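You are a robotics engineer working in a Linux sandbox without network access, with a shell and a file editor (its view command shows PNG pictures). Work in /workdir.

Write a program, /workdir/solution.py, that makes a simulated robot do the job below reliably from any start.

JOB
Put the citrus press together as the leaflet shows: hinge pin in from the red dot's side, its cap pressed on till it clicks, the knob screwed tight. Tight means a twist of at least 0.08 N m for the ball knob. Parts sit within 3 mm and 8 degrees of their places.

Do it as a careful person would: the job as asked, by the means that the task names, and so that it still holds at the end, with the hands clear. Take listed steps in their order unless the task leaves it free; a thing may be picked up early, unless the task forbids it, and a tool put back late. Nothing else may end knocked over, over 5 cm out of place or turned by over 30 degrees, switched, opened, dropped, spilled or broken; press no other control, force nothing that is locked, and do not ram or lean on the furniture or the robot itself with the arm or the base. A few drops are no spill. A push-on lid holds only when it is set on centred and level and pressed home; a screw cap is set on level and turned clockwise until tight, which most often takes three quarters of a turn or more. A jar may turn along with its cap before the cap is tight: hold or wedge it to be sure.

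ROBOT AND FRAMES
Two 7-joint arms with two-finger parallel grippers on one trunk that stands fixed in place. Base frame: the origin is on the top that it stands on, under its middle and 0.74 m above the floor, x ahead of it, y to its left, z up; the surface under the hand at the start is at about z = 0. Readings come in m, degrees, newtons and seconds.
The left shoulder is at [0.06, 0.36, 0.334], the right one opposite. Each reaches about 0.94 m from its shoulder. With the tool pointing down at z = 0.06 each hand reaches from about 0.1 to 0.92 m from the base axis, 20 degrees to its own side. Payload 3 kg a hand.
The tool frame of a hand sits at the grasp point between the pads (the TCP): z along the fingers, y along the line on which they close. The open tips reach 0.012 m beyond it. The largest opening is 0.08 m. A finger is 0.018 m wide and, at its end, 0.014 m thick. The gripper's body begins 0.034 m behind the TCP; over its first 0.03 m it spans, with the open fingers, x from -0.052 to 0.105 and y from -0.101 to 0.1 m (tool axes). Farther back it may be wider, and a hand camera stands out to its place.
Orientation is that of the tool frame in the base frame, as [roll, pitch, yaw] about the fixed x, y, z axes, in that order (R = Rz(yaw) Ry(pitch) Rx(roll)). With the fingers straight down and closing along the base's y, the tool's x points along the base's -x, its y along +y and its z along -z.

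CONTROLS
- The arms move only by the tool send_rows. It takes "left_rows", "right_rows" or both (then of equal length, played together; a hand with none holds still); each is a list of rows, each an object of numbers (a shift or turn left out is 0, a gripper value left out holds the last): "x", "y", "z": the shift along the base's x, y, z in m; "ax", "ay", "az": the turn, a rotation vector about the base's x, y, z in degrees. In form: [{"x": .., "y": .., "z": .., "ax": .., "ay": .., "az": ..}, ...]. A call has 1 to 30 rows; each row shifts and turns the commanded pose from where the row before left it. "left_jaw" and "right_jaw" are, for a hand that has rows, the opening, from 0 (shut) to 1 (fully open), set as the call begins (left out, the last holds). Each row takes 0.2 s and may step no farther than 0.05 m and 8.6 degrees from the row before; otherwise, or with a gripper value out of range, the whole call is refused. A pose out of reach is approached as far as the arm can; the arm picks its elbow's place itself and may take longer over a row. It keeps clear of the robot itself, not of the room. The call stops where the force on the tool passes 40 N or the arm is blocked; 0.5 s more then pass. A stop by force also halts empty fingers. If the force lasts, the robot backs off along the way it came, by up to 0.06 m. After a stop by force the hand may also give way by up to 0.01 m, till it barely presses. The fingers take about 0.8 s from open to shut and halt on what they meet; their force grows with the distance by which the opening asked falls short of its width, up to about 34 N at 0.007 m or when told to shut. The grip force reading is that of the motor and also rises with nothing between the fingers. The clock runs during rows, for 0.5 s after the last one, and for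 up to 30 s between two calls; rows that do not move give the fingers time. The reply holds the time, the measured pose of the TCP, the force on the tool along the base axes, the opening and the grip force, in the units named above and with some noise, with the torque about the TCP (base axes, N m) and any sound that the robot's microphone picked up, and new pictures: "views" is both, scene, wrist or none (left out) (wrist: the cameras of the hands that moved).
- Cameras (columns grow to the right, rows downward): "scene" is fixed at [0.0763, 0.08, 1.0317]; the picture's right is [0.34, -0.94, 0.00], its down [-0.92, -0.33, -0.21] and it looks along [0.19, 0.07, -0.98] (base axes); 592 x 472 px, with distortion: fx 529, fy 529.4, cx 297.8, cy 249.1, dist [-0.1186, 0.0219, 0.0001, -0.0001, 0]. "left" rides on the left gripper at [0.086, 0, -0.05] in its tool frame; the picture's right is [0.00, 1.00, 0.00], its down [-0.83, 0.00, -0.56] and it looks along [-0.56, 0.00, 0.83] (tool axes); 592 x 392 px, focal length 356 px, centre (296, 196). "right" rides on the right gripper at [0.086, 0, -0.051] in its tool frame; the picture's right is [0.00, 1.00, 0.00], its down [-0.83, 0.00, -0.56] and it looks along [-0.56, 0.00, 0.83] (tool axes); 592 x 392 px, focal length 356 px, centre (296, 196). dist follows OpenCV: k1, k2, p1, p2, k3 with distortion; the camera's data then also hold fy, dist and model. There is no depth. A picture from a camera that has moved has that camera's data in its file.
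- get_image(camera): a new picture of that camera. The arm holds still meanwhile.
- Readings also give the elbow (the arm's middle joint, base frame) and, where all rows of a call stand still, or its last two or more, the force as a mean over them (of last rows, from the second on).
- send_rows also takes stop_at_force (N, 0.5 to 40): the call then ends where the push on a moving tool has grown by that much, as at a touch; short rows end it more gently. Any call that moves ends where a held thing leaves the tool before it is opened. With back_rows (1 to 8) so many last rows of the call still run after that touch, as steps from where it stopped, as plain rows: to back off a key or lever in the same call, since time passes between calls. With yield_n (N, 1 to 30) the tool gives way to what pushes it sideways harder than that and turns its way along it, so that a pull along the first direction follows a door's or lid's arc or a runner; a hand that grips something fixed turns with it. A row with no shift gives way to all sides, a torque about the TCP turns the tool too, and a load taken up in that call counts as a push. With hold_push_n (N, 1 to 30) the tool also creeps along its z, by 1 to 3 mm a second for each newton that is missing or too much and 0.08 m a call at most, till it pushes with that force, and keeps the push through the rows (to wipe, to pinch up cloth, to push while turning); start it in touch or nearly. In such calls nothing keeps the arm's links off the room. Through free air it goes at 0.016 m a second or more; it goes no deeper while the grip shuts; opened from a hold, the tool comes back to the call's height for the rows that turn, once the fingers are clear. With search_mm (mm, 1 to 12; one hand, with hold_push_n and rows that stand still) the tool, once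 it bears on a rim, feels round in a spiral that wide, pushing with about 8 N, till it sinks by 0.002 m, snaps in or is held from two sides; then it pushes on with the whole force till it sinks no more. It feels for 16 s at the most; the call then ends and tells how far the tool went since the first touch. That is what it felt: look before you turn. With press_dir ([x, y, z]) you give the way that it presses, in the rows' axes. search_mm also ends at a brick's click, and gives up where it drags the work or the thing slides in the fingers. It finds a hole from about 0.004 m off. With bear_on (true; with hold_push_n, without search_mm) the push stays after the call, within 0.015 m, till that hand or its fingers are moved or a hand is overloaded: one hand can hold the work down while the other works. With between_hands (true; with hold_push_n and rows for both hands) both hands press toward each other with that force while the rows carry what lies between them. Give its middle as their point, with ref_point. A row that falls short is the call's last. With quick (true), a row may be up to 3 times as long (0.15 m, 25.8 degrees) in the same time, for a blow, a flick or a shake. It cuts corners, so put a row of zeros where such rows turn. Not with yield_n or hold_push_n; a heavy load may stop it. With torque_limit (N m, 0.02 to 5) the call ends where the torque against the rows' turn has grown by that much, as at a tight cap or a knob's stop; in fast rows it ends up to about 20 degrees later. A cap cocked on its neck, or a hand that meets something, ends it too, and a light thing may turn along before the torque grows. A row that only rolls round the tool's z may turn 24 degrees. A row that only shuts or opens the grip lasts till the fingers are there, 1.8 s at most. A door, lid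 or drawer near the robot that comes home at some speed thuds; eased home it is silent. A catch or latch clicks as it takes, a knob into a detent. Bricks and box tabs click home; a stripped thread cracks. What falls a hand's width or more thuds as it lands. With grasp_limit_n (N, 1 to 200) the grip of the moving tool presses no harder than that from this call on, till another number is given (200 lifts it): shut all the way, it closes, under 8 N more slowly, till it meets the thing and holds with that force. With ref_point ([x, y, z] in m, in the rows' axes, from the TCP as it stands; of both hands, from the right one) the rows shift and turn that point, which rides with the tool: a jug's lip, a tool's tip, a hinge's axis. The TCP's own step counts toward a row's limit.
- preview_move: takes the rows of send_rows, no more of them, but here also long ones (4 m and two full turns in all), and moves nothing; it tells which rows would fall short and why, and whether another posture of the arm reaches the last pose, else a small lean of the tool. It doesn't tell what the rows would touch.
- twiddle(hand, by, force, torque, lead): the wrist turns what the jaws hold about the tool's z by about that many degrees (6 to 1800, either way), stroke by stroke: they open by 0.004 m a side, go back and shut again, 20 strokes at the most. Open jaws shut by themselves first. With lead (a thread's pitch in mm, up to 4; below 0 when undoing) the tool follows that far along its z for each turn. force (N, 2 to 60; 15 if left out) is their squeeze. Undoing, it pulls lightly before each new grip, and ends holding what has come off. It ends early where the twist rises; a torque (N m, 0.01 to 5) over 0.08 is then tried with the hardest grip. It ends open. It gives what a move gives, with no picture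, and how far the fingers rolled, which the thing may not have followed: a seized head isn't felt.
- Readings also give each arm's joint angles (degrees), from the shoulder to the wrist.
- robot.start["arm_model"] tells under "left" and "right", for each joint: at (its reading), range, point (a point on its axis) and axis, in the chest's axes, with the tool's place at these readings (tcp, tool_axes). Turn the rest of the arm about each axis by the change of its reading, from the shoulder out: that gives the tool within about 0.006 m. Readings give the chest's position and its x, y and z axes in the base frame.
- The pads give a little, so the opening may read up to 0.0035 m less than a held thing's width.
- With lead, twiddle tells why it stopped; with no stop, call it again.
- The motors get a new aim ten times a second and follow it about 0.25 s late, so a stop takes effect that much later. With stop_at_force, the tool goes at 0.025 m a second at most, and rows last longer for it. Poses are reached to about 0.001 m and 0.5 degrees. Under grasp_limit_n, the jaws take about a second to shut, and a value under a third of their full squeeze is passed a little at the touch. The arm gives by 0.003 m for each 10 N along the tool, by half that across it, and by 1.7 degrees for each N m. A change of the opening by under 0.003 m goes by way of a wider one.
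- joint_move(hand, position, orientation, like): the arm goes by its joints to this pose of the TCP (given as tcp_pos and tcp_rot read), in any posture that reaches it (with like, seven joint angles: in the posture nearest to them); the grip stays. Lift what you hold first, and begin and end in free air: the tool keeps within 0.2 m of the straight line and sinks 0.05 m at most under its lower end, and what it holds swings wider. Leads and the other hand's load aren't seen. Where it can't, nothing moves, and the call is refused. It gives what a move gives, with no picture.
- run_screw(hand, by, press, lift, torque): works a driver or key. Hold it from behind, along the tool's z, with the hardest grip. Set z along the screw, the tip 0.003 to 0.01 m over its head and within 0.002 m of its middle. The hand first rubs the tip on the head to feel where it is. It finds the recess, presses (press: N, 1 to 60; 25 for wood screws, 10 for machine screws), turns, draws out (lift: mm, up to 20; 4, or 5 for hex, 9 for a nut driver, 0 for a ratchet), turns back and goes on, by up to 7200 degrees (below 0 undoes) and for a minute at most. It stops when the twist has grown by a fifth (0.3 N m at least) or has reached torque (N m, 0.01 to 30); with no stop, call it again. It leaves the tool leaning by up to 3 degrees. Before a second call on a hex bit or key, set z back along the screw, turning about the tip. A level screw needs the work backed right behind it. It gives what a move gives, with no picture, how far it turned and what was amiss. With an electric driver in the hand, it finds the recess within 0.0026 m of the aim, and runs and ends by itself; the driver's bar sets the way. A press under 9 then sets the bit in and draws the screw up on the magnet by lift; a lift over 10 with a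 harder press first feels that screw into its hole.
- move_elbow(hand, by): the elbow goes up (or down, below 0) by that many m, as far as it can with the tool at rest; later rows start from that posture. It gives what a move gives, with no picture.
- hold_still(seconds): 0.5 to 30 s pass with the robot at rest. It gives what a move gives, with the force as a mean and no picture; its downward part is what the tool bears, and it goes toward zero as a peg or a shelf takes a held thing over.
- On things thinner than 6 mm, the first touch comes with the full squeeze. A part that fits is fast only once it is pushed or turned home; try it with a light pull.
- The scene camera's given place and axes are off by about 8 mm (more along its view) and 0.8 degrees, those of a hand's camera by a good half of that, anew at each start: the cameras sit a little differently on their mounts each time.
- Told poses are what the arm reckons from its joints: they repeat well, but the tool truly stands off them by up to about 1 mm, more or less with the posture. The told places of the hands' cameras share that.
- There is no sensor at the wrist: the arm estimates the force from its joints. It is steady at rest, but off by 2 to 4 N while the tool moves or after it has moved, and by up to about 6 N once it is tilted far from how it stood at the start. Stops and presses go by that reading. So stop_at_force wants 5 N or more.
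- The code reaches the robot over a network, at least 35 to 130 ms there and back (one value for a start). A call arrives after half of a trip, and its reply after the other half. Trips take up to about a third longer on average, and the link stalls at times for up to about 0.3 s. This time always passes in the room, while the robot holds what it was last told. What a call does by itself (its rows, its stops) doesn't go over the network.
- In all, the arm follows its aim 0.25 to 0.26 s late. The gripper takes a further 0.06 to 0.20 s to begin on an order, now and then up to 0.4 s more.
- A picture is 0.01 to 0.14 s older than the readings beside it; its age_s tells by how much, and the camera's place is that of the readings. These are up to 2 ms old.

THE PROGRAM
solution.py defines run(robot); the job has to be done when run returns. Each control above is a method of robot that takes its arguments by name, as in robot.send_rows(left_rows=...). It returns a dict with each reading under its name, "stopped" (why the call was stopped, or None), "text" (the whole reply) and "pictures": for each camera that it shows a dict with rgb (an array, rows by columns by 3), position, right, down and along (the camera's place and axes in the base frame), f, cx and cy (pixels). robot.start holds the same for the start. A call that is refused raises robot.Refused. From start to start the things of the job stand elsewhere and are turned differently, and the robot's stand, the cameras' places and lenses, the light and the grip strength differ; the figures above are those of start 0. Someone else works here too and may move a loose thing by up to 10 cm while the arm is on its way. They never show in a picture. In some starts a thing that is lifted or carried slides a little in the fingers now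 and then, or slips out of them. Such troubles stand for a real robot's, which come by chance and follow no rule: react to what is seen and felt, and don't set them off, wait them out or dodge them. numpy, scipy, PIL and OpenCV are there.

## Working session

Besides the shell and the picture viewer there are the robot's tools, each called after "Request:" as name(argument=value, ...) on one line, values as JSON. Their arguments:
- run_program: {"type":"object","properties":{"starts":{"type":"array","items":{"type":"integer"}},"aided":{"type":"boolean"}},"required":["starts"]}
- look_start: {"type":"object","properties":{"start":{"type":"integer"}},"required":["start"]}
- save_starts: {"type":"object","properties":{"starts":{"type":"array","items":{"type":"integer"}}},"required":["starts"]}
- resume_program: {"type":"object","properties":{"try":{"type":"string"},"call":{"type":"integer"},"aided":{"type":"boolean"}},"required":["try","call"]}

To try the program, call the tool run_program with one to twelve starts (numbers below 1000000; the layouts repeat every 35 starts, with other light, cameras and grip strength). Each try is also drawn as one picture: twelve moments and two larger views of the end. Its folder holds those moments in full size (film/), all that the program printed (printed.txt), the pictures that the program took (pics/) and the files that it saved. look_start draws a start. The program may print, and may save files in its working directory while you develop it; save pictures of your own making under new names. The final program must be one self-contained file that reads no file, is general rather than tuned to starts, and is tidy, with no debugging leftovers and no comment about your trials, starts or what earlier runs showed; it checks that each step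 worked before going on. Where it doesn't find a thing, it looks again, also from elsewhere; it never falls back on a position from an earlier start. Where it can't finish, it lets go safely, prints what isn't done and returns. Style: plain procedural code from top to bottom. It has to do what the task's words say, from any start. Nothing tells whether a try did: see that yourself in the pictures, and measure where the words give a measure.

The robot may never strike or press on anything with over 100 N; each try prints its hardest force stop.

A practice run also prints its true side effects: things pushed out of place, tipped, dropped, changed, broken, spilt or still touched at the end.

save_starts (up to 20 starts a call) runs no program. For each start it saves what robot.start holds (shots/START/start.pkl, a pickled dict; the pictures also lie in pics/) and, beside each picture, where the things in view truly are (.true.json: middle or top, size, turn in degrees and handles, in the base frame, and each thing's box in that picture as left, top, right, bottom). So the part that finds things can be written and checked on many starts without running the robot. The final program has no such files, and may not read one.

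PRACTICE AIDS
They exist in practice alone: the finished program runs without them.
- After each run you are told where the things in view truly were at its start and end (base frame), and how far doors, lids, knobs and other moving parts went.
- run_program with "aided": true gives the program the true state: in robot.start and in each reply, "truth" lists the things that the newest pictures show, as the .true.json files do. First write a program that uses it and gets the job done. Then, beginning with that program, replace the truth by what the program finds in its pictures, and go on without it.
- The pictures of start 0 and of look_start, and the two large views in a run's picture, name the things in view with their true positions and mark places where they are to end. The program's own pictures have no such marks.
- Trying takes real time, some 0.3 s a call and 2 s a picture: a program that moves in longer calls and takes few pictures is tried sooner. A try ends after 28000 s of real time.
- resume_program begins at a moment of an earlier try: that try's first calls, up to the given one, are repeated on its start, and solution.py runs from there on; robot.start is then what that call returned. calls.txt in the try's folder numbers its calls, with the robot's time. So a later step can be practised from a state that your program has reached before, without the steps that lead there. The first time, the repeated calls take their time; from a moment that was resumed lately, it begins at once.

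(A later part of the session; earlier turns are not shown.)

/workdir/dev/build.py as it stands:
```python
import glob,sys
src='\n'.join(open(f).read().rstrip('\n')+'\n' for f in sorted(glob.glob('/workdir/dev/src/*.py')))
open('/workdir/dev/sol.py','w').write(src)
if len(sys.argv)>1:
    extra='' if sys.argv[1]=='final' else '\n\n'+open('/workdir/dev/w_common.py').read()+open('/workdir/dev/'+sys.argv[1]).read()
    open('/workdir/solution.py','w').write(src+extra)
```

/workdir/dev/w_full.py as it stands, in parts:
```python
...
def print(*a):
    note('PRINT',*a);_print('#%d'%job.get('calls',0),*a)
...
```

```bash
cd /workdir/dev && cat src/i_find.py offline.py t_all.py devtools.py showfit.py
```

```text
# ---------------------------------------------------------------- finding things on the table

WOOD = np.array([0.62, 0.49, 0.34], np.float32)
COLOUR = {"stand": "green", "funnel": "plain", "lever": "pale", "cup": "plain", "reamer": "yellow", "knob": "red",
          "pin": "pale", "cap": "dark"}
LOOKOUTS = [(220, -60), (380, -170), (380, 200), (220, 230), (310, 560)]
MORE_LOOKOUTS = [(140, 130), (150, 620), (440, 480), (440, 20), (150, -200), (330, -420)]
# Likenesses that are enough from anywhere, and from right above.
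SURE, FAIR = 0.68, 0.57
ON_REST = {"pin": shift(17.6, 0, 19.8), "cap": shift(-34, 0, 19.8)}


def colours(view):
    """Masks of the things' colours. The wood of the table tells the colour of the light."""
    if "colours" not in view:
        rgb = cv2.GaussianBlur(view["rgb"], (0, 0), 0.7) / 255
        hue, fullness, _ = cv2.split(cv2.cvtColor(rgb, cv2.COLOR_RGB2HSV))
        wooden = (hue > 15) & (hue < 50) & (fullness > 0.33)
        if wooden.mean() > 0.05:
            rgb *= WOOD / np.median(rgb[wooden], 0)
        hue, fullness, value = cv2.split(cv2.cvtColor(rgb, cv2.COLOR_RGB2HSV))
        green = (hue > 85) & (hue < 175) & (fullness > 0.16)
        plain = (fullness < np.where(value < 0.3, 0.45, 0.29)) & ~green
        view["colours"] = dict(green=green, plain=plain, pale=plain & (value > 0.3), dark=plain & (value < 0.36),
                               yellow=(hue > 38) & (hue < 60) & (fullness > 0.66),
                               red=((hue < 11) | (hue > 340)) & (fullness > 0.55), brown=(hue < 26) & (value < 0.4))
    return view["colours"]


def camera_of(view):
    """Takes points from the base frame to the camera's."""
    return job["eye"][view["hand"]] @ inv(view["tool"])


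def pixels_of(view, points):
    return project(view, apply(camera_of(view), points))


def on_table(view, pixels, height=0):
    eye, pixels = inv(camera_of(view)), np.reshape(pixels, (-1, 2))
    rays = np.column_stack([(pixels - view["centre"]) / view["f"], np.ones(len(pixels))]) @ eye[:3, :3].T
    return eye[:3, 3] + rays * (height - eye[2, 3]) / np.minimum(rays[:, 2:], -0.05)


def widen(mask, by):
    return cv2.dilate(mask.astype(np.uint8), cv2.getStructuringElement(cv2.MORPH_ELLIPSE, (2 * by + 1,) * 2)) > 0


def cover(view, solids):
    """The pixels that the robot and the given solids cover."""
    mask = np.zeros(view["size"][::-1], np.uint8)
    fingers = np.split(apply(view["tool"], finger_points(view["gap"] - 4) * [1.3, 1.03, 1.05]), 2)
    solids = solids + MAST + arm_foot("left") + arm_foot("right")
    for points in fingers + [cloud([solid], solid[1].max() / 4) for solid in solids]:
        points = apply(camera_of(view), points)
        points = points[points[:, 2] > 25]
        if len(points) > 2:
            cv2.fillConvexPoly(mask, cv2.convexHull(project(view, points).astype(np.int32)), 1)
    return mask > 0


def painted_edges(view, name, covered):
    """The edge maps, less all edges that are covered or do not touch the thing's colour."""
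    coloured = widen(colours(view)[COLOUR[name]], 3) if name in COLOUR else True
    return edge_maps(view) * np.pad(coloured & ~covered, 1)


def silhouette(view, shapes):
    mask = np.zeros(view["size"][::-1], np.uint8)
    for shape, T in shapes:
        corners = np.round(16 * project(view, apply(T, shape["points"]))).astype(np.int32)
        for face in corners[shape["faces"][facing(shape, T)]]:
            cv2.fillConvexPoly(mask, face, 1, shift=4)
    return mask > 0


def likeness(view, name, T, covered):
    """How well a thing at a pose agrees with the picture's edges and colours. What is out of sight counts against it."""
    shape = (MESH[name], camera_of(view) @ T)
    others = [(MESH[part], shape[1] @ PLACE[part]) for part in job["mounted"][1:] if name == "stand"]
    points, normals = outline(dict(view, centre=view["centre"] + 300, size=view["size"] + 600), *shape, others, 2)
    if len(points) < 8:
        return 0
    score = edge_score(painted_edges(view, name, covered), project(view, points), normals)
    if name in COLOUR:
        body, known = silhouette(view, [shape]), ~covered & ~silhouette(view, others)
        coloured = colours(view)[COLOUR[name]] & known
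        stray = colours(view)["plain"] & known | coloured
        overlap = (body & coloured).sum() / max((body & known | widen(body, 8) & stray).sum(), 1)
        score = np.sqrt(score * overlap)
    return score


def guesses(view, name, lying, covered):
    """The poses on the table at which a thing's outline meets most edges of its colour."""
    camera, maps = camera_of(view), painted_edges(view, name, covered)
    body = apply(lying, MESH[name]["points"])
    radius, top = np.hypot(body[:, 0], body[:, 1]).max(), 0 if name == "stand" else body[:, 2].max()
    scale = view["f"] / (inv(camera)[2, 3] - top)
    near = widen(colours(view)[COLOUR[name]] & ~covered, int(scale * (25 if name in ("cup", "stand") else 8)))
    spots = on_table(view, 2 * np.argwhere((near & ~covered)[::2, ::2])[:, ::-1], top) * [1, 1, 0]
    spots = spots[(spots[:, 1] > job["table"][0]) & (spots[:, 1] < job["table"][1])]
    if not len(spots):
        return []
    middle = on_table(view, view["centre"])[0]
    steps = ((spots - middle) @ camera[:3, :3].T).astype(np.float32)[:, None]
    best, best_yaw = np.zeros(len(spots)), np.zeros(len(spots))
    same_all_round = name in ROUND and abs(lying[2, 2]) > 0.99
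    for yaw in [0] if same_all_round else np.arange(0, 360, np.degrees(4 / scale / radius)):
        points, normals = outline(view, MESH[name], camera @ flat(*middle[:2], yaw) @ lying, step=2)
        chosen = np.arange(len(spots))
        for many in (16, 150):
            some = np.linspace(0, len(points) - 1, many).astype(int)
            score = edge_score(maps, project(view, points[some] + steps[chosen]), normals[some])
            chosen, score = chosen[np.argsort(-score)[:400]], -np.sort(-score)[:400]
        better = score > best[chosen]
        best[chosen[better]], best_yaw[chosen[better]] = score[better], yaw
    found, least = [], max(0.15, 0.6 * best.max())
    while len(found) < 6 and best.max() > least:
        i = best.argmax()
        found.append(flat(*spots[i, :2], best_yaw[i]) @ lying)
        best[np.linalg.norm(spots - spots[i], axis=1) < 14] = 0
    return found


def polish(view, name, T, covered):
    """Fits a thing from a guess, and gives its likeness and its pose."""
    base, lying = upright(T), inv(upright(T)) @ T
    things = [(name, [camera_of(view) @ base, name, lying])]
    things += [(part, [camera_of(view) @ base, name, PLACE[part]]) for part in job["mounted"][1:] if name == "stand"]
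    bare = dict(view, things=things)
    state = sweep(bare, name, name, (9, 9, 0), about_z([0]), 1.5)
    state, _ = fit([bare], [name], {name: np.array(ON_TABLE) * 2}, 3, state)
    T = base @ nudge(state[name]) @ lying
    return likeness(view, name, T, covered), T


def search(view, name, covered):
    poses = [T for lying in LYING[name] for T in guesses(view, name, lying, covered)]
    if name in ("lever", "pin"):
        poses += [upright(T) @ spin(z=180) @ inv(upright(T)) @ T for T in poses]
    return max([(0, None)] + [polish(view, name, T, covered) for T in poses], key=lambda found: found[0])


def rest_under(view, name, T, covered):
    """The pose of the rest, if the pin or cap that was found lies on it."""
    x, y, _ = on_table(view, pixels_of(view, T[:3, 3]), ON_REST[name][2, 3])[0]
    yaws = np.arange(0, 360, 4) if name == "cap" else yaw_of(T) + np.arange(-12, 13, 4)
    rests = [flat(x, y, yaw) @ shift(-ON_REST[name][0, 3]) for yaw in yaws]
    score, rest = polish(view, "rest", max(rests, key=lambda R: likeness(view, "rest", R, covered)), covered)
    return rest if score > 0.45 and np.hypot(*(rest @ ON_REST[name])[:2, 3] - (x, y)) < 7 else None


def find_table(views):
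    """The y of the table's right and left edges, or of the farthest that the views show."""
    limits = []
    for side in (-1, 1):
        view = max(views, key=lambda view: side * view["tool"][1, 3])
        ys = np.arange(380, (side * on_table(view, [(8, 196), (584, 196)])[:, 1]).max(), 1.5) * side
        xs, score = np.arange(150, 440, 5), []
        for slope in np.radians(np.arange(-3, 3.1, 0.5)):
            lines = pixels_of(view, np.stack(np.broadcast_arrays(xs, ys[:, None] + slope * (xs - 300), 0), -1))
            across = np.tile((lines[0, -1] - lines[0, 0])[::-1] * [1, -1], (len(xs), 1))
            score.append(edge_score(edge_maps(view), lines, across))
        score = np.max(score, 0)
        limits.append(ys[np.argmax(score > 0.8 * score.max())] if score.max() > 0.42 else ys[-1])
    return limits


def find_leaflets(views):
    """Frames of the boards on the far side of the table: pale within their lower edge, wood before and beside it."""
    along = np.linspace(-202, 202, 21)
    inside = [(x, y, 1.73 * x) for x in (3, 10) for y in along]
    outside = [(x, y, 0) for x in (-4, -10) for y in along]
    outside += [(x, side * y, 0) for x in (4, 12) for y in (218, 228, 240, 255) for side in (1, -1)]
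    signs = np.array([1] * len(inside) + [-1] * len(outside))
    ys = np.arange(job["table"][0] + 100, job["table"][1] - 190, 6)
    spots = np.stack(np.meshgrid(np.arange(400, 600, 3), ys, [0]), -1).reshape(-1, 1, 3)
    yaws = np.arange(-12, 12.1, 1)
    score = np.zeros((len(yaws), len(spots)))
    for view in views:
        paper = np.pad(np.where(colours(view)["plain"] | colours(view)["green"], 1, -1) * ~cover(view, []), 1)
        for i, yaw in enumerate(yaws):
            pixels = pixels_of(view, spots + apply(spin(z=yaw), inside + outside))
            x, y = np.moveaxis(np.clip(pixels + 1.5, 0, view["size"] + 1).astype(int), -1, 0)
            score[i] += paper[y, x] @ signs
    found = []
    while score.max() > 45:
        i, j = np.unravel_index(score.argmax(), score.shape)
        found.append(flat(*spots[j, 0, :2], yaws[i]))
        score[:, abs(spots[:, 0, 1] - spots[j, 0, 1]) < 420] = 0
    return found


def find_clutter(views):
    """Solids for all else that stands on the table: closed patches of edges that are no known thing."""
    found = []
    for view in views:
        marks = (edge_maps(view).max(0)[1:-1, 1:-1] > 0.45) | colours(view)["brown"]
        y = on_table(view, np.argwhere(marks | True)[:, ::-1])[:, 1].reshape(marks.shape)
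        marks &= ~widen(cover(view, obstacles()[1:]), 6) & (y > job["table"][0] + 6) & (y < job["table"][1] - 6)
        patches = (~widen(~widen(marks, 3), 3)).astype(np.uint8)
        cv2.drawContours(patches, cv2.findContours(patches, cv2.RETR_EXTERNAL, cv2.CHAIN_APPROX_NONE)[0], -1, 1, -1)
        patches = widen(~widen(patches == 0, 6), 6).astype(np.uint8)
        for patch in cv2.findContours(patches, cv2.RETR_EXTERNAL, cv2.CHAIN_APPROX_NONE)[0]:
            (x, y), sides, yaw = cv2.minAreaRect(on_table(view, patch[:, 0])[:, :2].astype(np.float32))
            (a, b), height = np.array(sides) / 2, min(sides) if min(sides) < 58 else 130
            if min(sides) > 19:
                found.append((np.linalg.norm(patch.mean((0, 1)) - view["centre"]),
                              placed(flat(x, y, yaw), [box(-a, a, -b, b, 0, height)])[0]))
    solids = []
    for _, solid in sorted(found, key=lambda each: each[0]):
        if clearance(solid[0][None, :3, 3] * [1, 1, 0], solids)[0] > 12:
            solids.append(solid)
    return solids


def look_down(x, y):
    """A picture straight down on a place, by whichever hand gets there."""
    poses = [(looking_at(tool((0, 0, 0), heading, 34), (x, y, 0), 500, 0), abs(heading - 180) / 20)
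             for heading in range(90, 271, 15)]
    hands = sorted(SIDE, key=lambda hand: 300 * parked(hand) - SIDE[hand] * y)
    for hand in [job["holder"]] if job["holder"] else hands:
        if visit(hand, poses):
            return [look(hand)]
    return []


def recognise(view, name, known):
    """The likeness and pose of a thing in a view, at its last place if it still fits there."""
    covered = cover(view, job["boards"] + [s for other in known for s in placed(job["at"][other], HULL[other])])
    last, score = job["at"].get(name), 0
    if last is not None:
        if (abs(pixels_of(view, last[:3, 3]) - view["centre"]) > view["centre"]).any():
            return 0, last
        score, T = polish(view, name, last, covered)
        length, angle = apart(T, last)
        if length < 4 and (angle < 4 or name in ROUND + ("cap",)):
            score, T = score + 0.06, last
        if score > SURE:
            return score, T
    found_score, found = search(view, name, covered)
    if found_score <= score:
        return score, last if last is None else T
    if name in ON_REST:
        rest = rest_under(view, name, found, covered)
        found = found if rest is None else rest @ ON_REST[name]
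    return found_score, found


def put_at(name, T):
    """Notes a new place. What is mounted goes along with the stand, and the rest with what lies on it."""
    if name == "stand" and "stand" in job["at"]:
        for part in job["mounted"][1:]:
            job["at"][part] = T @ inv(job["at"]["stand"]) @ job["at"][part]
    job["at"][name] = T
    if on_rest(name):
        job["at"]["rest"] = upright(T) @ shift(-ON_REST[name][0, 3])
    job["clutter"] = [solid for solid in job["clutter"] if clearance(T[None, :3, 3], [solid])[0] > 0]


def survey(names, views=()):
    """Finds things: in the given views, from above where they seem to be, and then from all other lookouts."""
    missing, been = list(names), []
    hints = {name: job["at"][name][:2, 3] for name in names if name in job["at"]}
    hints.update(job.pop("fallen", {}))
    while True:
        for name in list(missing) if views else ():
            known = [other for other in job["at"] if other not in missing + ["rest"] + job["mounted"][1:]]
            score, T, view = max([(*recognise(view, name, known), view) for view in views], key=lambda each: each[0])
            if score > SURE or score > FAIR and np.linalg.norm(pixels_of(view, T[:3, 3]) - view["centre"]) < 130:
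                put_at(name, T)
                missing.remove(name)
            elif score > FAIR - 0.15:
                hints[name] = T[:2, 3]
            elif name in job["at"] and name != "stand" and score:
                del job["at"][name]
        if not missing:
            return
        spots = [(np.clip(hints[name][0] + 40, 150, 440), hints[name][1]) for name in missing if name in hints]
        spots = [spot for spot in spots + LOOKOUTS + MORE_LOOKOUTS
                 if all(np.hypot(*np.subtract(spot, old)) > 50 for old in been)]
        if not spots:
            raise Trouble("the %s cannot be found" % " and the ".join(missing))
        been.append(spots[0])
        views = look_down(*spots[0])


def explore():
    """Maps the table, finds all things and learns how the cameras sit."""
    job.update(at={}, boards=[], clutter=[box(100, 800, -900, 900, 0, 280)])
    views = [view for spot in LOOKOUTS for view in look_down(*spot)]
    for calibrated in (False, True):
        job["table"] = find_table(views)
        job["boards"] = [solid for T in find_leaflets(views) for solid in leaflet_hull(T)]
        if calibrated:
            job["clutter"] = []
            survey(list(COLOUR), views)
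        else:
            survey(["stand"], views)
            job["clutter"] = [box(100, 800, -900, 900, 0, 135)]
            for hand in sorted(SIDE, key=parked):
                calibrate(hand)
    job["clutter"] = find_clutter(views)
    return True
from sol import *
import layouts
NAME={'green press stand':'stand','juice cup':'cup','juice funnel':'funnel','reamer cone':'reamer','press lever':'lever','hinge pin':'pin','pin cap':'cap','ball knob':'knob','pin rest':'rest','citrus press leaflet':'leaflet'}
def from_truth(things):
    at={};T={NAME[t['name']]:t for t in things if t['name'] in NAME}
    for n,t in T.items():
        x,y,z=np.array(t['centre'])*1e3;yaw=t['yaw']
        if n=='funnel': at[n]=flat(x,y,yaw)@shift(-13)
        elif n=='pin': at[n]=flat(x,y,yaw-11,z)
        elif n=='cap': at[n]=flat(x,y,yaw-157,z)
        elif n=='leaflet': at[n]=flat(x,y,yaw+90)@shift(-96.5)
        else: at[n]=flat(x,y,yaw)
    if 'rest' not in at and 'pin' in at: at['rest']=at['pin']@shift(-17.6,0,-20)
    return at
def setup(s):
    job.clear();job['at']=from_truth(layouts.truth(s).values());job['clutter']=[]
    if 'reamer' not in job['at']: job['at']['reamer']=flat(420,280)
    job['mounted']=['stand']
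    L=job['at'].pop('leaflet');job['boards']=leaflet_hull(L)+leaflet_hull(shift(L[0,3],L[1,3]-550));job['set down']=[]
    job['table']=(-400,max(440,max(T[1,3] for T in job['at'].values())+50))
def tilt_of(G): return round(np.degrees(np.arcsin(G[2,0])))
from offline import *
import time,sys
def txt(p): return '%s%3d %3.1f+%3.1f'%(p['hand'][0],tilt_of(p['grasp']),p['take']['cost'],p['put']['cost']) if p else '------------'
for s in [int(a) for a in sys.argv[1:]] or layouts.STARTS:
    setup(s);out=[];t0=time.time()
    for n in PLACE:
        p=plan_transfer(n,[job['at'][n]]) if n!='cap' else None;t=n[:3]+' '+txt(p)
        if not p:
            p=plan_detour(n);t=n[:3].upper()+' '+txt(p)
            if p: job['at'][n]=p['put']['goal'];t+='>'+txt(plan_transfer(n,[job['at'][n]]))
        out.append(t)
        job['at'][n]=job['at']['stand']@PLACE[n];job['mounted'].append(n)
    print('%2d'%s,'|'.join(out),'%.0fs'%(time.time()-t0),flush=True)
"""Helpers for practice runs: truth, logs."""
import sys,pickle,numpy as np,os,time
sys.path.insert(0,'/workdir/dev')
import layouts
def which_layout(robot):
    T={t['name']:t for t in robot.start['truth']};best=None
    for s in layouts.STARTS:
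        L=layouts.truth(s);d=[np.linalg.norm(np.array(L[n]['centre'])-T[n]['centre']) for n in T if n in L]
        if d and(best is None or np.median(d)<best[0]): best=(np.median(d),s)
    return best
def slim(view): return {k:(v.astype(np.uint8) if k=='rgb' else v) for k,v in view.items() if k not in('layers','edge_maps')}
import sys,pickle
from sol import *
from PIL import Image
from montage import montage
def revive(v):
    v=dict(v);rgb=v['rgb'].astype(np.float32);job['read']={v['hand']+'_tcp_pos':[0,0,0],v['hand']+'_tcp_rot':[0,0,0],v['hand']+'_finger_gap':0}
    n=new_view(v['hand'],dict(pictures={v['hand']:dict(rgb=rgb,f=v['f'],cx=296,cy=196)}));v['layers']=n['layers'];v['rgb']=rgb;return v
def draw(v,state,names,k=1,crop=None):
    im=cv2.resize(v['rgb'].astype(np.uint8),None,fx=k,fy=k,interpolation=cv2.INTER_CUBIC)
    for name in names:
        for P,N,F in edges_of(v,state,name):
            uv=project(v,P);d,w=find_edges(v,uv,N,1)
            for u,dd,ww in zip(uv,d,w): cv2.circle(im,tuple(np.round(((u+0.5)*k-0.5)*16).astype(int)),13,(0,255,255) if abs(dd)<1.2 and ww>.3 else (255,0,255),-1,cv2.LINE_AA,4)
    if crop: im=im[int(crop[1]*k):int(crop[3]*k),int(crop[0]*k):int(crop[2]*k)]
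    return Image.fromarray(im)
if __name__=='__main__':
    import glob
    F=pickle.load(open(glob.glob('/workdir/runs/'+sys.argv[1]+'*/fits.pkl')[0],'rb'));k=float(sys.argv[2]);ims=[];lab=[]
    for a in sys.argv[3:]:
        i,*c=a.split(':');views,names,spread,widths,s0,(st,seen)=F[int(i)]
        for v in views: ims.append(draw(revive(v),st,names,k,[int(x) for x in c[0].split(',')] if c else None));lab.append(i)
    montage(ims,'/workdir/dev/m1.png',min(len(ims),max(1,1900//max(i.width for i in ims))),1,lab)
```

```bash
cd /workdir/dev && python3 build.py w_full.py && ls /workdir/runs | tail -5 && cat > t_names.py <<'EOF'
import ast,builtins,sys
src=open(sys.argv[1] if len(sys.argv)>1 else 'sol.py').read();tree=ast.parse(src)
import symtable
top=symtable.symtable(src,'x','exec');defined={s.get_name() for s in top.get_symbols() if s.is_assigned() or s.is_imported() or s.is_namespace()}
used=set()
def walk(t):
    for s in t.get_symbols():
        if s.is_referenced() and (s.is_global() or t is top):
            used.add(s.get_name())
            if s.get_name() not in defined and not hasattr(builtins,s.get_name()): print('undefined',s.get_name(),'in',t.get_name())
        if t is not top and t.get_type()=='function' and s.is_local() and not s.is_referenced() and not s.get_name().startswith(('_','.')) and not any(s.get_name() in c.get_identifiers() for c in t.get_children()): print('unused local',s.get_name(),'in',t.get_name())
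    for c in t.get_children(): walk(c)
walk(top);print('unused',defined-used)
print('long lines',[i+1 for i,l in enumerate(src.split('\n')) if len(l)>120])
EOF
python3 t_names.py
```

```text
026_start32
027_start32
028_start12
029_start12
030_start12
unused local circle in lathe
unused local frames in arm_balls
unused local T in placed
unused local spacing in cloud
unused local points in room_along
unused local spot in ways_to_set_down
unused local leg in rows_along
unused local view in find_edges
unused local lines in find_edges
unused local along in find_edges
unused local state in scene_of
unused local owners in fit
unused local seen in fit
unused local light in edge_maps
unused local dx in edge_maps
unused local dy in edge_maps
unused local pixels in edge_score
unused local step in sweep
unused local side in furnish
unused local side in look_at_stand
unused local middle in look_at_stand
unused local view in search
unused local covered in search
unused local along in find_leaflets
unused local x in look_down
unused local known in survey
unused local way in push_pin_in
unused local way in press_cap_on
unused {'_', 'lean_of', 'run'}
long lines [1260]
```

Request:
run_program(starts=[0,1,2,3,6,7])

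```text
start 0: the program ran to its end; ended at 804 s after 335 calls; force stops 0; side effects: none; picture: runs/031_start0/film.png
truly, at the start (base frame, m): green press stand middle [0.421, 0.112, 0.08], turned 90.0 degrees; juice cup middle [0.227, 0.379, 0.031], turned 143.0 degrees; juice funnel middle [0.22, 0.114, 0.016], turned 100.0 degrees; reamer cone middle [0.428, -0.009, 0.018], turned -164.0 degrees; press lever middle [0.375, 0.338, 0.031], turned 25.0 degrees; hinge pin middle [0.295, -0.073, 0.02], turned -64.0 degrees; pin cap middle [0.282, -0.023, 0.02], turned 82.0 degrees; ball knob middle [0.185, -0.04, 0.015], turned -127.0 degrees; citrus press leaflet middle [0.623, 0.084, 0.133], turned -89.0 degrees; pin rest middle [0.29, -0.056, 0.01], turned -75.0 degrees; hexagon drive nut middle [0.41, -0.25, 0.007], turned -80.0 degrees
truly, at the end (base frame, m): green press stand middle [0.421, 0.113, 0.08], turned 90.0 degrees; juice cup middle [0.437, 0.112, 0.043], turned 4.0 degrees; juice funnel middle [0.437, 0.099, 0.098], turned -90.0 degrees; reamer cone middle [0.437, 0.112, 0.121], turned -150.0 degrees; press lever middle [0.458, 0.111, 0.137], turned 89.0 degrees; hinge pin middle [0.369, 0.114, 0.149], turned 162.0 degrees; pin cap middle [0.37, 0.089, 0.149], turned 170.0 degrees; ball knob middle [0.541, 0.11, 0.171], turned 6.0 degrees; mill spindle middle [0.455, -0.516, 0.027], turned -90.0 degrees
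#335 The citrus press is put together.
#335 real 1165 s, cpu 119 s

start 1: the program ran to its end; ended at 560 s after 254 calls; force stops 0; side effects: none; picture: runs/031_start1/film.png
truly, at the start (base frame, m): green press stand middle [0.399, 0.197, 0.08], turned -74.0 degrees; juice cup middle [0.184, 0.393, 0.031], turned 179.0 degrees; juice funnel middle [0.415, 0.34, 0.016], turned 95.0 degrees; reamer cone middle [0.217, 0.05, 0.018], turned -27.0 degrees; press lever middle [0.279, 0.391, 0.031], turned 9.0 degrees; hinge pin middle [0.364, -0.006, 0.02], turned -57.0 degrees; pin cap middle [0.345, 0.043, 0.02], turned 89.0 degrees; ball knob middle [0.261, 0.2, 0.015], turned 12.0 degrees; salt mill leaflet middle [0.622, -0.363, 0.133], turned -91.0 degrees; mill spindle middle [0.455, -0.416, 0.027], turned -90.0 degrees; spindle rest middle [0.455, -0.457, 0.014], turned -90.0 degrees; brass band middle [0.43, -0.235, 0.004], turned -90.0 degrees; citrus press leaflet middle [0.622, 0.243, 0.133], turned -90.0 degrees; hexagon drive nut middle [0.41, -0.15, 0.007], turned -80.0 degrees; mill foot middle [0.34, -0.33, 0.015], turned -90.0 degrees; mill head middle [0.335, -0.435, 0.019], turned -90.0 degrees
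truly, at the end (base frame, m): green press stand middle [0.399, 0.197, 0.08], turned -74.0 degrees; juice cup middle [0.184, 0.393, 0.031], turned 179.0 degrees; juice funnel middle [0.415, 0.34, 0.016], turned 95.0 degrees; reamer cone middle [0.217, 0.05, 0.018], turned -27.0 degrees; press lever middle [0.279, 0.391, 0.031], turned 9.0 degrees; hinge pin middle [0.364, -0.006, 0.02], turned -57.0 degrees; pin cap middle [0.345, 0.043, 0.02], turned 89.0 degrees; ball knob middle [0.261, 0.2, 0.015], turned 12.0 degrees
#54 Trying again, since the right hand fell short.
#75 Trying again, since the right hand fell short.
#97 Trying again, since the right hand fell short.
#119 Trying again, since the right hand fell short.
#141 Trying again, since the right hand fell short.
#163 Trying again, since the right hand fell short.
#184 Trying again, since the right hand fell short.
#206 Trying again, since the right hand fell short.
#227 Trying again, since the right hand fell short.
#248 Trying again, since the right hand fell short.
#248 Giving up, since a step failed too often.
#254 Not done: mounting the cup, mounting the funnel, mounting the reamer, mounting the lever, mounting the pin, mounting the cap, mounting the knob.
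#254 real 680 s, cpu 123 s

start 2: the program ran to its end; ended at 513 s after 224 calls; force stops 0; side effects: none; picture: runs/031_start2/film.png
truly, at the start (base frame, m): green press stand middle [0.365, 0.42, 0.08], turned -107.0 degrees; juice cup middle [0.221, 0.41, 0.031], turned -139.0 degrees; juice funnel middle [0.316, 0.653, 0.016], turned 171.0 degrees; press lever middle [0.107, 0.651, 0.031], turned -67.0 degrees; hinge pin middle [0.309, 0.218, 0.02], turned -84.0 degrees; pin cap middle [0.314, 0.27, 0.02], turned 62.0 degrees; ball knob middle [0.122, 0.493, 0.015], turned 177.0 degrees; salt mill leaflet middle [0.574, -0.16, 0.133], turned -90.0 degrees; hexagon drive nut middle [0.36, 0.05, 0.007], turned -80.0 degrees; brass band middle [0.38, -0.035, 0.004], turned -90.0 degrees; citrus press leaflet middle [0.572, 0.438, 0.133], turned -89.0 degrees; pin rest middle [0.311, 0.236, 0.01], turned -96.0 degrees; guide bush middle [0.27, 0.05, 0.009], turned -90.0 degrees; burr ring middle [0.285, -0.03, 0.014], turned -55.0 degrees
truly, at the end (base frame, m): green press stand middle [0.365, 0.42, 0.08], turned -107.0 degrees; juice cup middle [0.221, 0.41, 0.031], turned -139.0 degrees; juice funnel middle [0.316, 0.653, 0.016], turned 171.0 degrees; reamer cone middle [0.156, 0.165, 0.018], turned -34.0 degrees; press lever middle [0.107, 0.651, 0.031], turned -67.0 degrees; hinge pin middle [0.309, 0.218, 0.02], turned -84.0 degrees; pin cap middle [0.314, 0.27, 0.02], turned 62.0 degrees; ball knob middle [0.122, 0.493, 0.015], turned 177.0 degrees
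#60 Trying again, since joint_move was refused: it found no way there; nothing moved.
#77 Trying again, since joint_move was refused: it found no way there; nothing moved.
#94 Trying again, since joint_move was refused: it found no way there; nothing moved.
#110 Trying again, since joint_move was refused: it found no way there; nothing moved.
#126 Trying again, since joint_move was refused: it found no way there; nothing moved.
#143 Trying again, since joint_move was refused: it found no way there; nothing moved.
#160 Trying again, since joint_move was refused: it found no way there; nothing moved.
#177 Trying again, since joint_move was refused: it found no way there; nothing moved.
#193 Trying again, since joint_move was refused: it found no way there; nothing moved.
#210 Trying again, since joint_move was refused: it found no way there; nothing moved.
#210 Giving up, since a step failed too often.
#214 Not done: mounting the cup, mounting the funnel, mounting the reamer, mounting the lever, mounting the pin, mounting the cap, mounting the knob.
#214 real 639 s, cpu 137 s

start 3: the program ran to its end; ended at 693 s after 283 calls; force stops 0; side effects: none; picture: runs/031_start3/film.png
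truly, at the start (base frame, m): green press stand middle [0.312, 0.269, 0.08], turned 101.0 degrees; juice cup middle [0.19, 0.416, 0.031], turned -58.0 degrees; juice funnel middle [0.348, 0.484, 0.016], turned -18.0 degrees; reamer cone middle [0.16, 0.152, 0.018], turned -87.0 degrees; press lever middle [0.36, 0.385, 0.031], turned -90.0 degrees; hinge pin middle [0.319, 0.048, 0.02], turned -58.0 degrees; pin cap middle [0.3, 0.097, 0.02], turned 88.0 degrees; ball knob middle [0.477, 0.21, 0.015], turned 97.0 degrees; citrus press leaflet middle [0.624, 0.313, 0.133], turned -93.0 degrees; pin rest middle [0.312, 0.065, 0.01], turned -69.0 degrees; hexagon drive nut middle [0.41, -0.1, 0.007], turned -80.0 degrees; guide bush middle [0.32, -0.1, 0.009], turned -90.0 degrees; brass band middle [0.43, -0.185, 0.004], turned -90.0 degrees
truly, at the end (base frame, m): green press stand middle [0.312, 0.269, 0.08], turned 101.0 degrees; juice funnel middle [0.331, 0.259, 0.098], turned -79.0 degrees; reamer cone middle [0.328, 0.272, 0.121], turned 53.0 degrees; press lever middle [0.347, 0.275, 0.137], turned 101.0 degrees; hinge pin middle [0.313, 0.028, 0.013], turned -123.0 degrees; pin cap middle [0.301, 0.093, 0.015], turned -71.0 degrees; ball knob middle [0.477, 0.21, 0.015], turned 97.0 degrees
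#152 Trying again, since the lever is not where it was.
#196 Trying again, since the pin does not sit in the fingers as it should.
#212 Trying again, since the fingers missed the pin.
#234 Trying again, since the fingers missed the pin.
#253 Trying again, since the fingers missed the pin.
#269 Trying again, since the fingers missed the pin.
#273 Trying again, since the hands find no room to mount the pin.
#275 Trying again, since the hands find no room to mount the pin.
#277 Trying again, since the hands find no room to mount the pin.
#279 Trying again, since the hands find no room to mount the pin.
#281 Trying again, since the hands find no room to mount the pin.
#281 Giving up, since a step failed too often.
#283 Not done: mounting the pin, mounting the cap, mounting the knob.
#283 real 1628 s, cpu 962 s

start 6: the program ran to its end; ended at 654 s after 312 calls; force stops 0; side effects: none; picture: runs/031_start6/film.png
truly, at the start (base frame, m): green press stand middle [0.234, 0.119, 0.08], turned -80.0 degrees; juice cup middle [0.223, 0.319, 0.031], turned 180.0 degrees; juice funnel middle [0.326, 0.368, 0.016], turned 173.0 degrees; reamer cone middle [0.375, 0.077, 0.018], turned -92.0 degrees; press lever middle [0.366, 0.258, 0.031], turned -95.0 degrees; hinge pin middle [0.336, -0.098, 0.02], turned -81.0 degrees; pin cap middle [0.338, -0.046, 0.02], turned 65.0 degrees; ball knob middle [0.393, 0.161, 0.015], turned -160.0 degrees; citrus press leaflet middle [0.592, 0.087, 0.133], turned -89.0 degrees; pin rest middle [0.337, -0.08, 0.01], turned -92.0 degrees
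truly, at the end (base frame, m): green press stand middle [0.234, 0.119, 0.08], turned -80.0 degrees; juice cup middle [0.218, 0.117, 0.043], turned 87.0 degrees; juice funnel middle [0.328, 0.345, 0.016], turned 0.0 degrees; reamer cone middle [0.375, 0.077, 0.018], turned -92.0 degrees; press lever middle [0.366, 0.258, 0.031], turned -95.0 degrees; hinge pin middle [0.336, -0.098, 0.02], turned -81.0 degrees; pin cap middle [0.338, -0.046, 0.02], turned 65.0 degrees; ball knob middle [0.393, 0.161, 0.015], turned -160.0 degrees; mill spindle middle [0.455, -0.516, 0.027], turned -90.0 degrees
#137 Trying again, since joint_move was refused: it found no way there; nothing moved.
#158 Trying again, since the stand cannot be found.
#178 Trying again, since the stand cannot be found.
#198 Trying again, since the stand cannot be found.
#218 Trying again, since the stand cannot be found.
#238 Trying again, since the stand cannot be found.
#258 Trying again, since the stand cannot be found.
#278 Trying again, since the stand cannot be found.
#298 Trying again, since the stand cannot be found.
#298 Giving up, since a step failed too often.
#311 Not done: mounting the funnel, mounting the reamer, mounting the lever, mounting the pin, mounting the cap, mounting the knob.
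#311 real 982 s, cpu 146 s

start 7: the program ran to its end; ended at 850 s after 430 calls; force stops 0; side effects: none; picture: runs/031_start7/film.png
truly, at the start (base frame, m): green press stand middle [0.37, 0.081, 0.08], turned -93.0 degrees; juice cup middle [0.186, 0.336, 0.031], turned 91.0 degrees; juice funnel middle [0.349, 0.353, 0.016], turned 16.0 degrees; reamer cone middle [0.198, -0.067, 0.018], turned -114.0 degrees; press lever middle [0.303, 0.236, 0.031], turned -85.0 degrees; hinge pin middle [0.362, -0.091, 0.02], turned -90.0 degrees; pin cap middle [0.372, -0.04, 0.02], turned 56.0 degrees; ball knob middle [0.085, 0.182, 0.015], turned -47.0 degrees; salt mill leaflet middle [0.574, -0.46, 0.133], turned -90.0 degrees; citrus press leaflet middle [0.565, 0.173, 0.133], turned -91.0 degrees; brass band middle [0.38, -0.335, 0.004], turned -90.0 degrees; mill spindle middle [0.405, -0.516, 0.027], turned -90.0 degrees; hexagon drive nut middle [0.36, -0.25, 0.007], turned -80.0 degrees; spindle rest middle [0.405, -0.557, 0.014], turned -90.0 degrees; burr ring middle [0.285, -0.33, 0.014], turned -55.0 degrees; mill foot middle [0.29, -0.43, 0.015], turned -90.0 degrees
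truly, at the end (base frame, m): green press stand middle [0.37, 0.081, 0.08], turned -93.0 degrees; juice cup middle [0.354, 0.081, 0.043], turned -38.0 degrees; juice funnel middle [0.355, 0.095, 0.098], turned 87.0 degrees; reamer cone middle [0.354, 0.081, 0.121], turned -138.0 degrees; press lever middle [0.334, 0.084, 0.137], turned -94.0 degrees; hinge pin middle [0.422, 0.076, 0.149], turned -158.0 degrees; pin cap middle [0.424, 0.102, 0.149], turned -176.0 degrees; ball knob middle [0.085, 0.182, 0.015], turned -47.0 degrees; salt mill leaflet middle [0.574, -0.46, 0.133], turned -90.0 degrees; mill spindle middle [0.405, -0.516, 0.027], turned -90.0 degrees
#249 Trying again, since joint_move was refused: it found no way there; nothing moved.
#330 Trying again, since no free way for the right arm.
#341 Trying again, since no free way for the right arm.
#352 Trying again, since no free way for the right arm.
#363 Trying again, since no free way for the right arm.
#374 Trying again, since no free way for the right arm.
#385 Trying again, since no free way for the right arm.
#396 Trying again, since no free way for the right arm.
#407 Trying again, since no free way for the right arm.
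#418 Trying again, since no free way for the right arm.
#429 Trying again, since no free way for the right arm.
#429 Giving up, since a step failed too often.
#429 Not done: mounting the knob.
#429 real 1152 s, cpu 164 s
```

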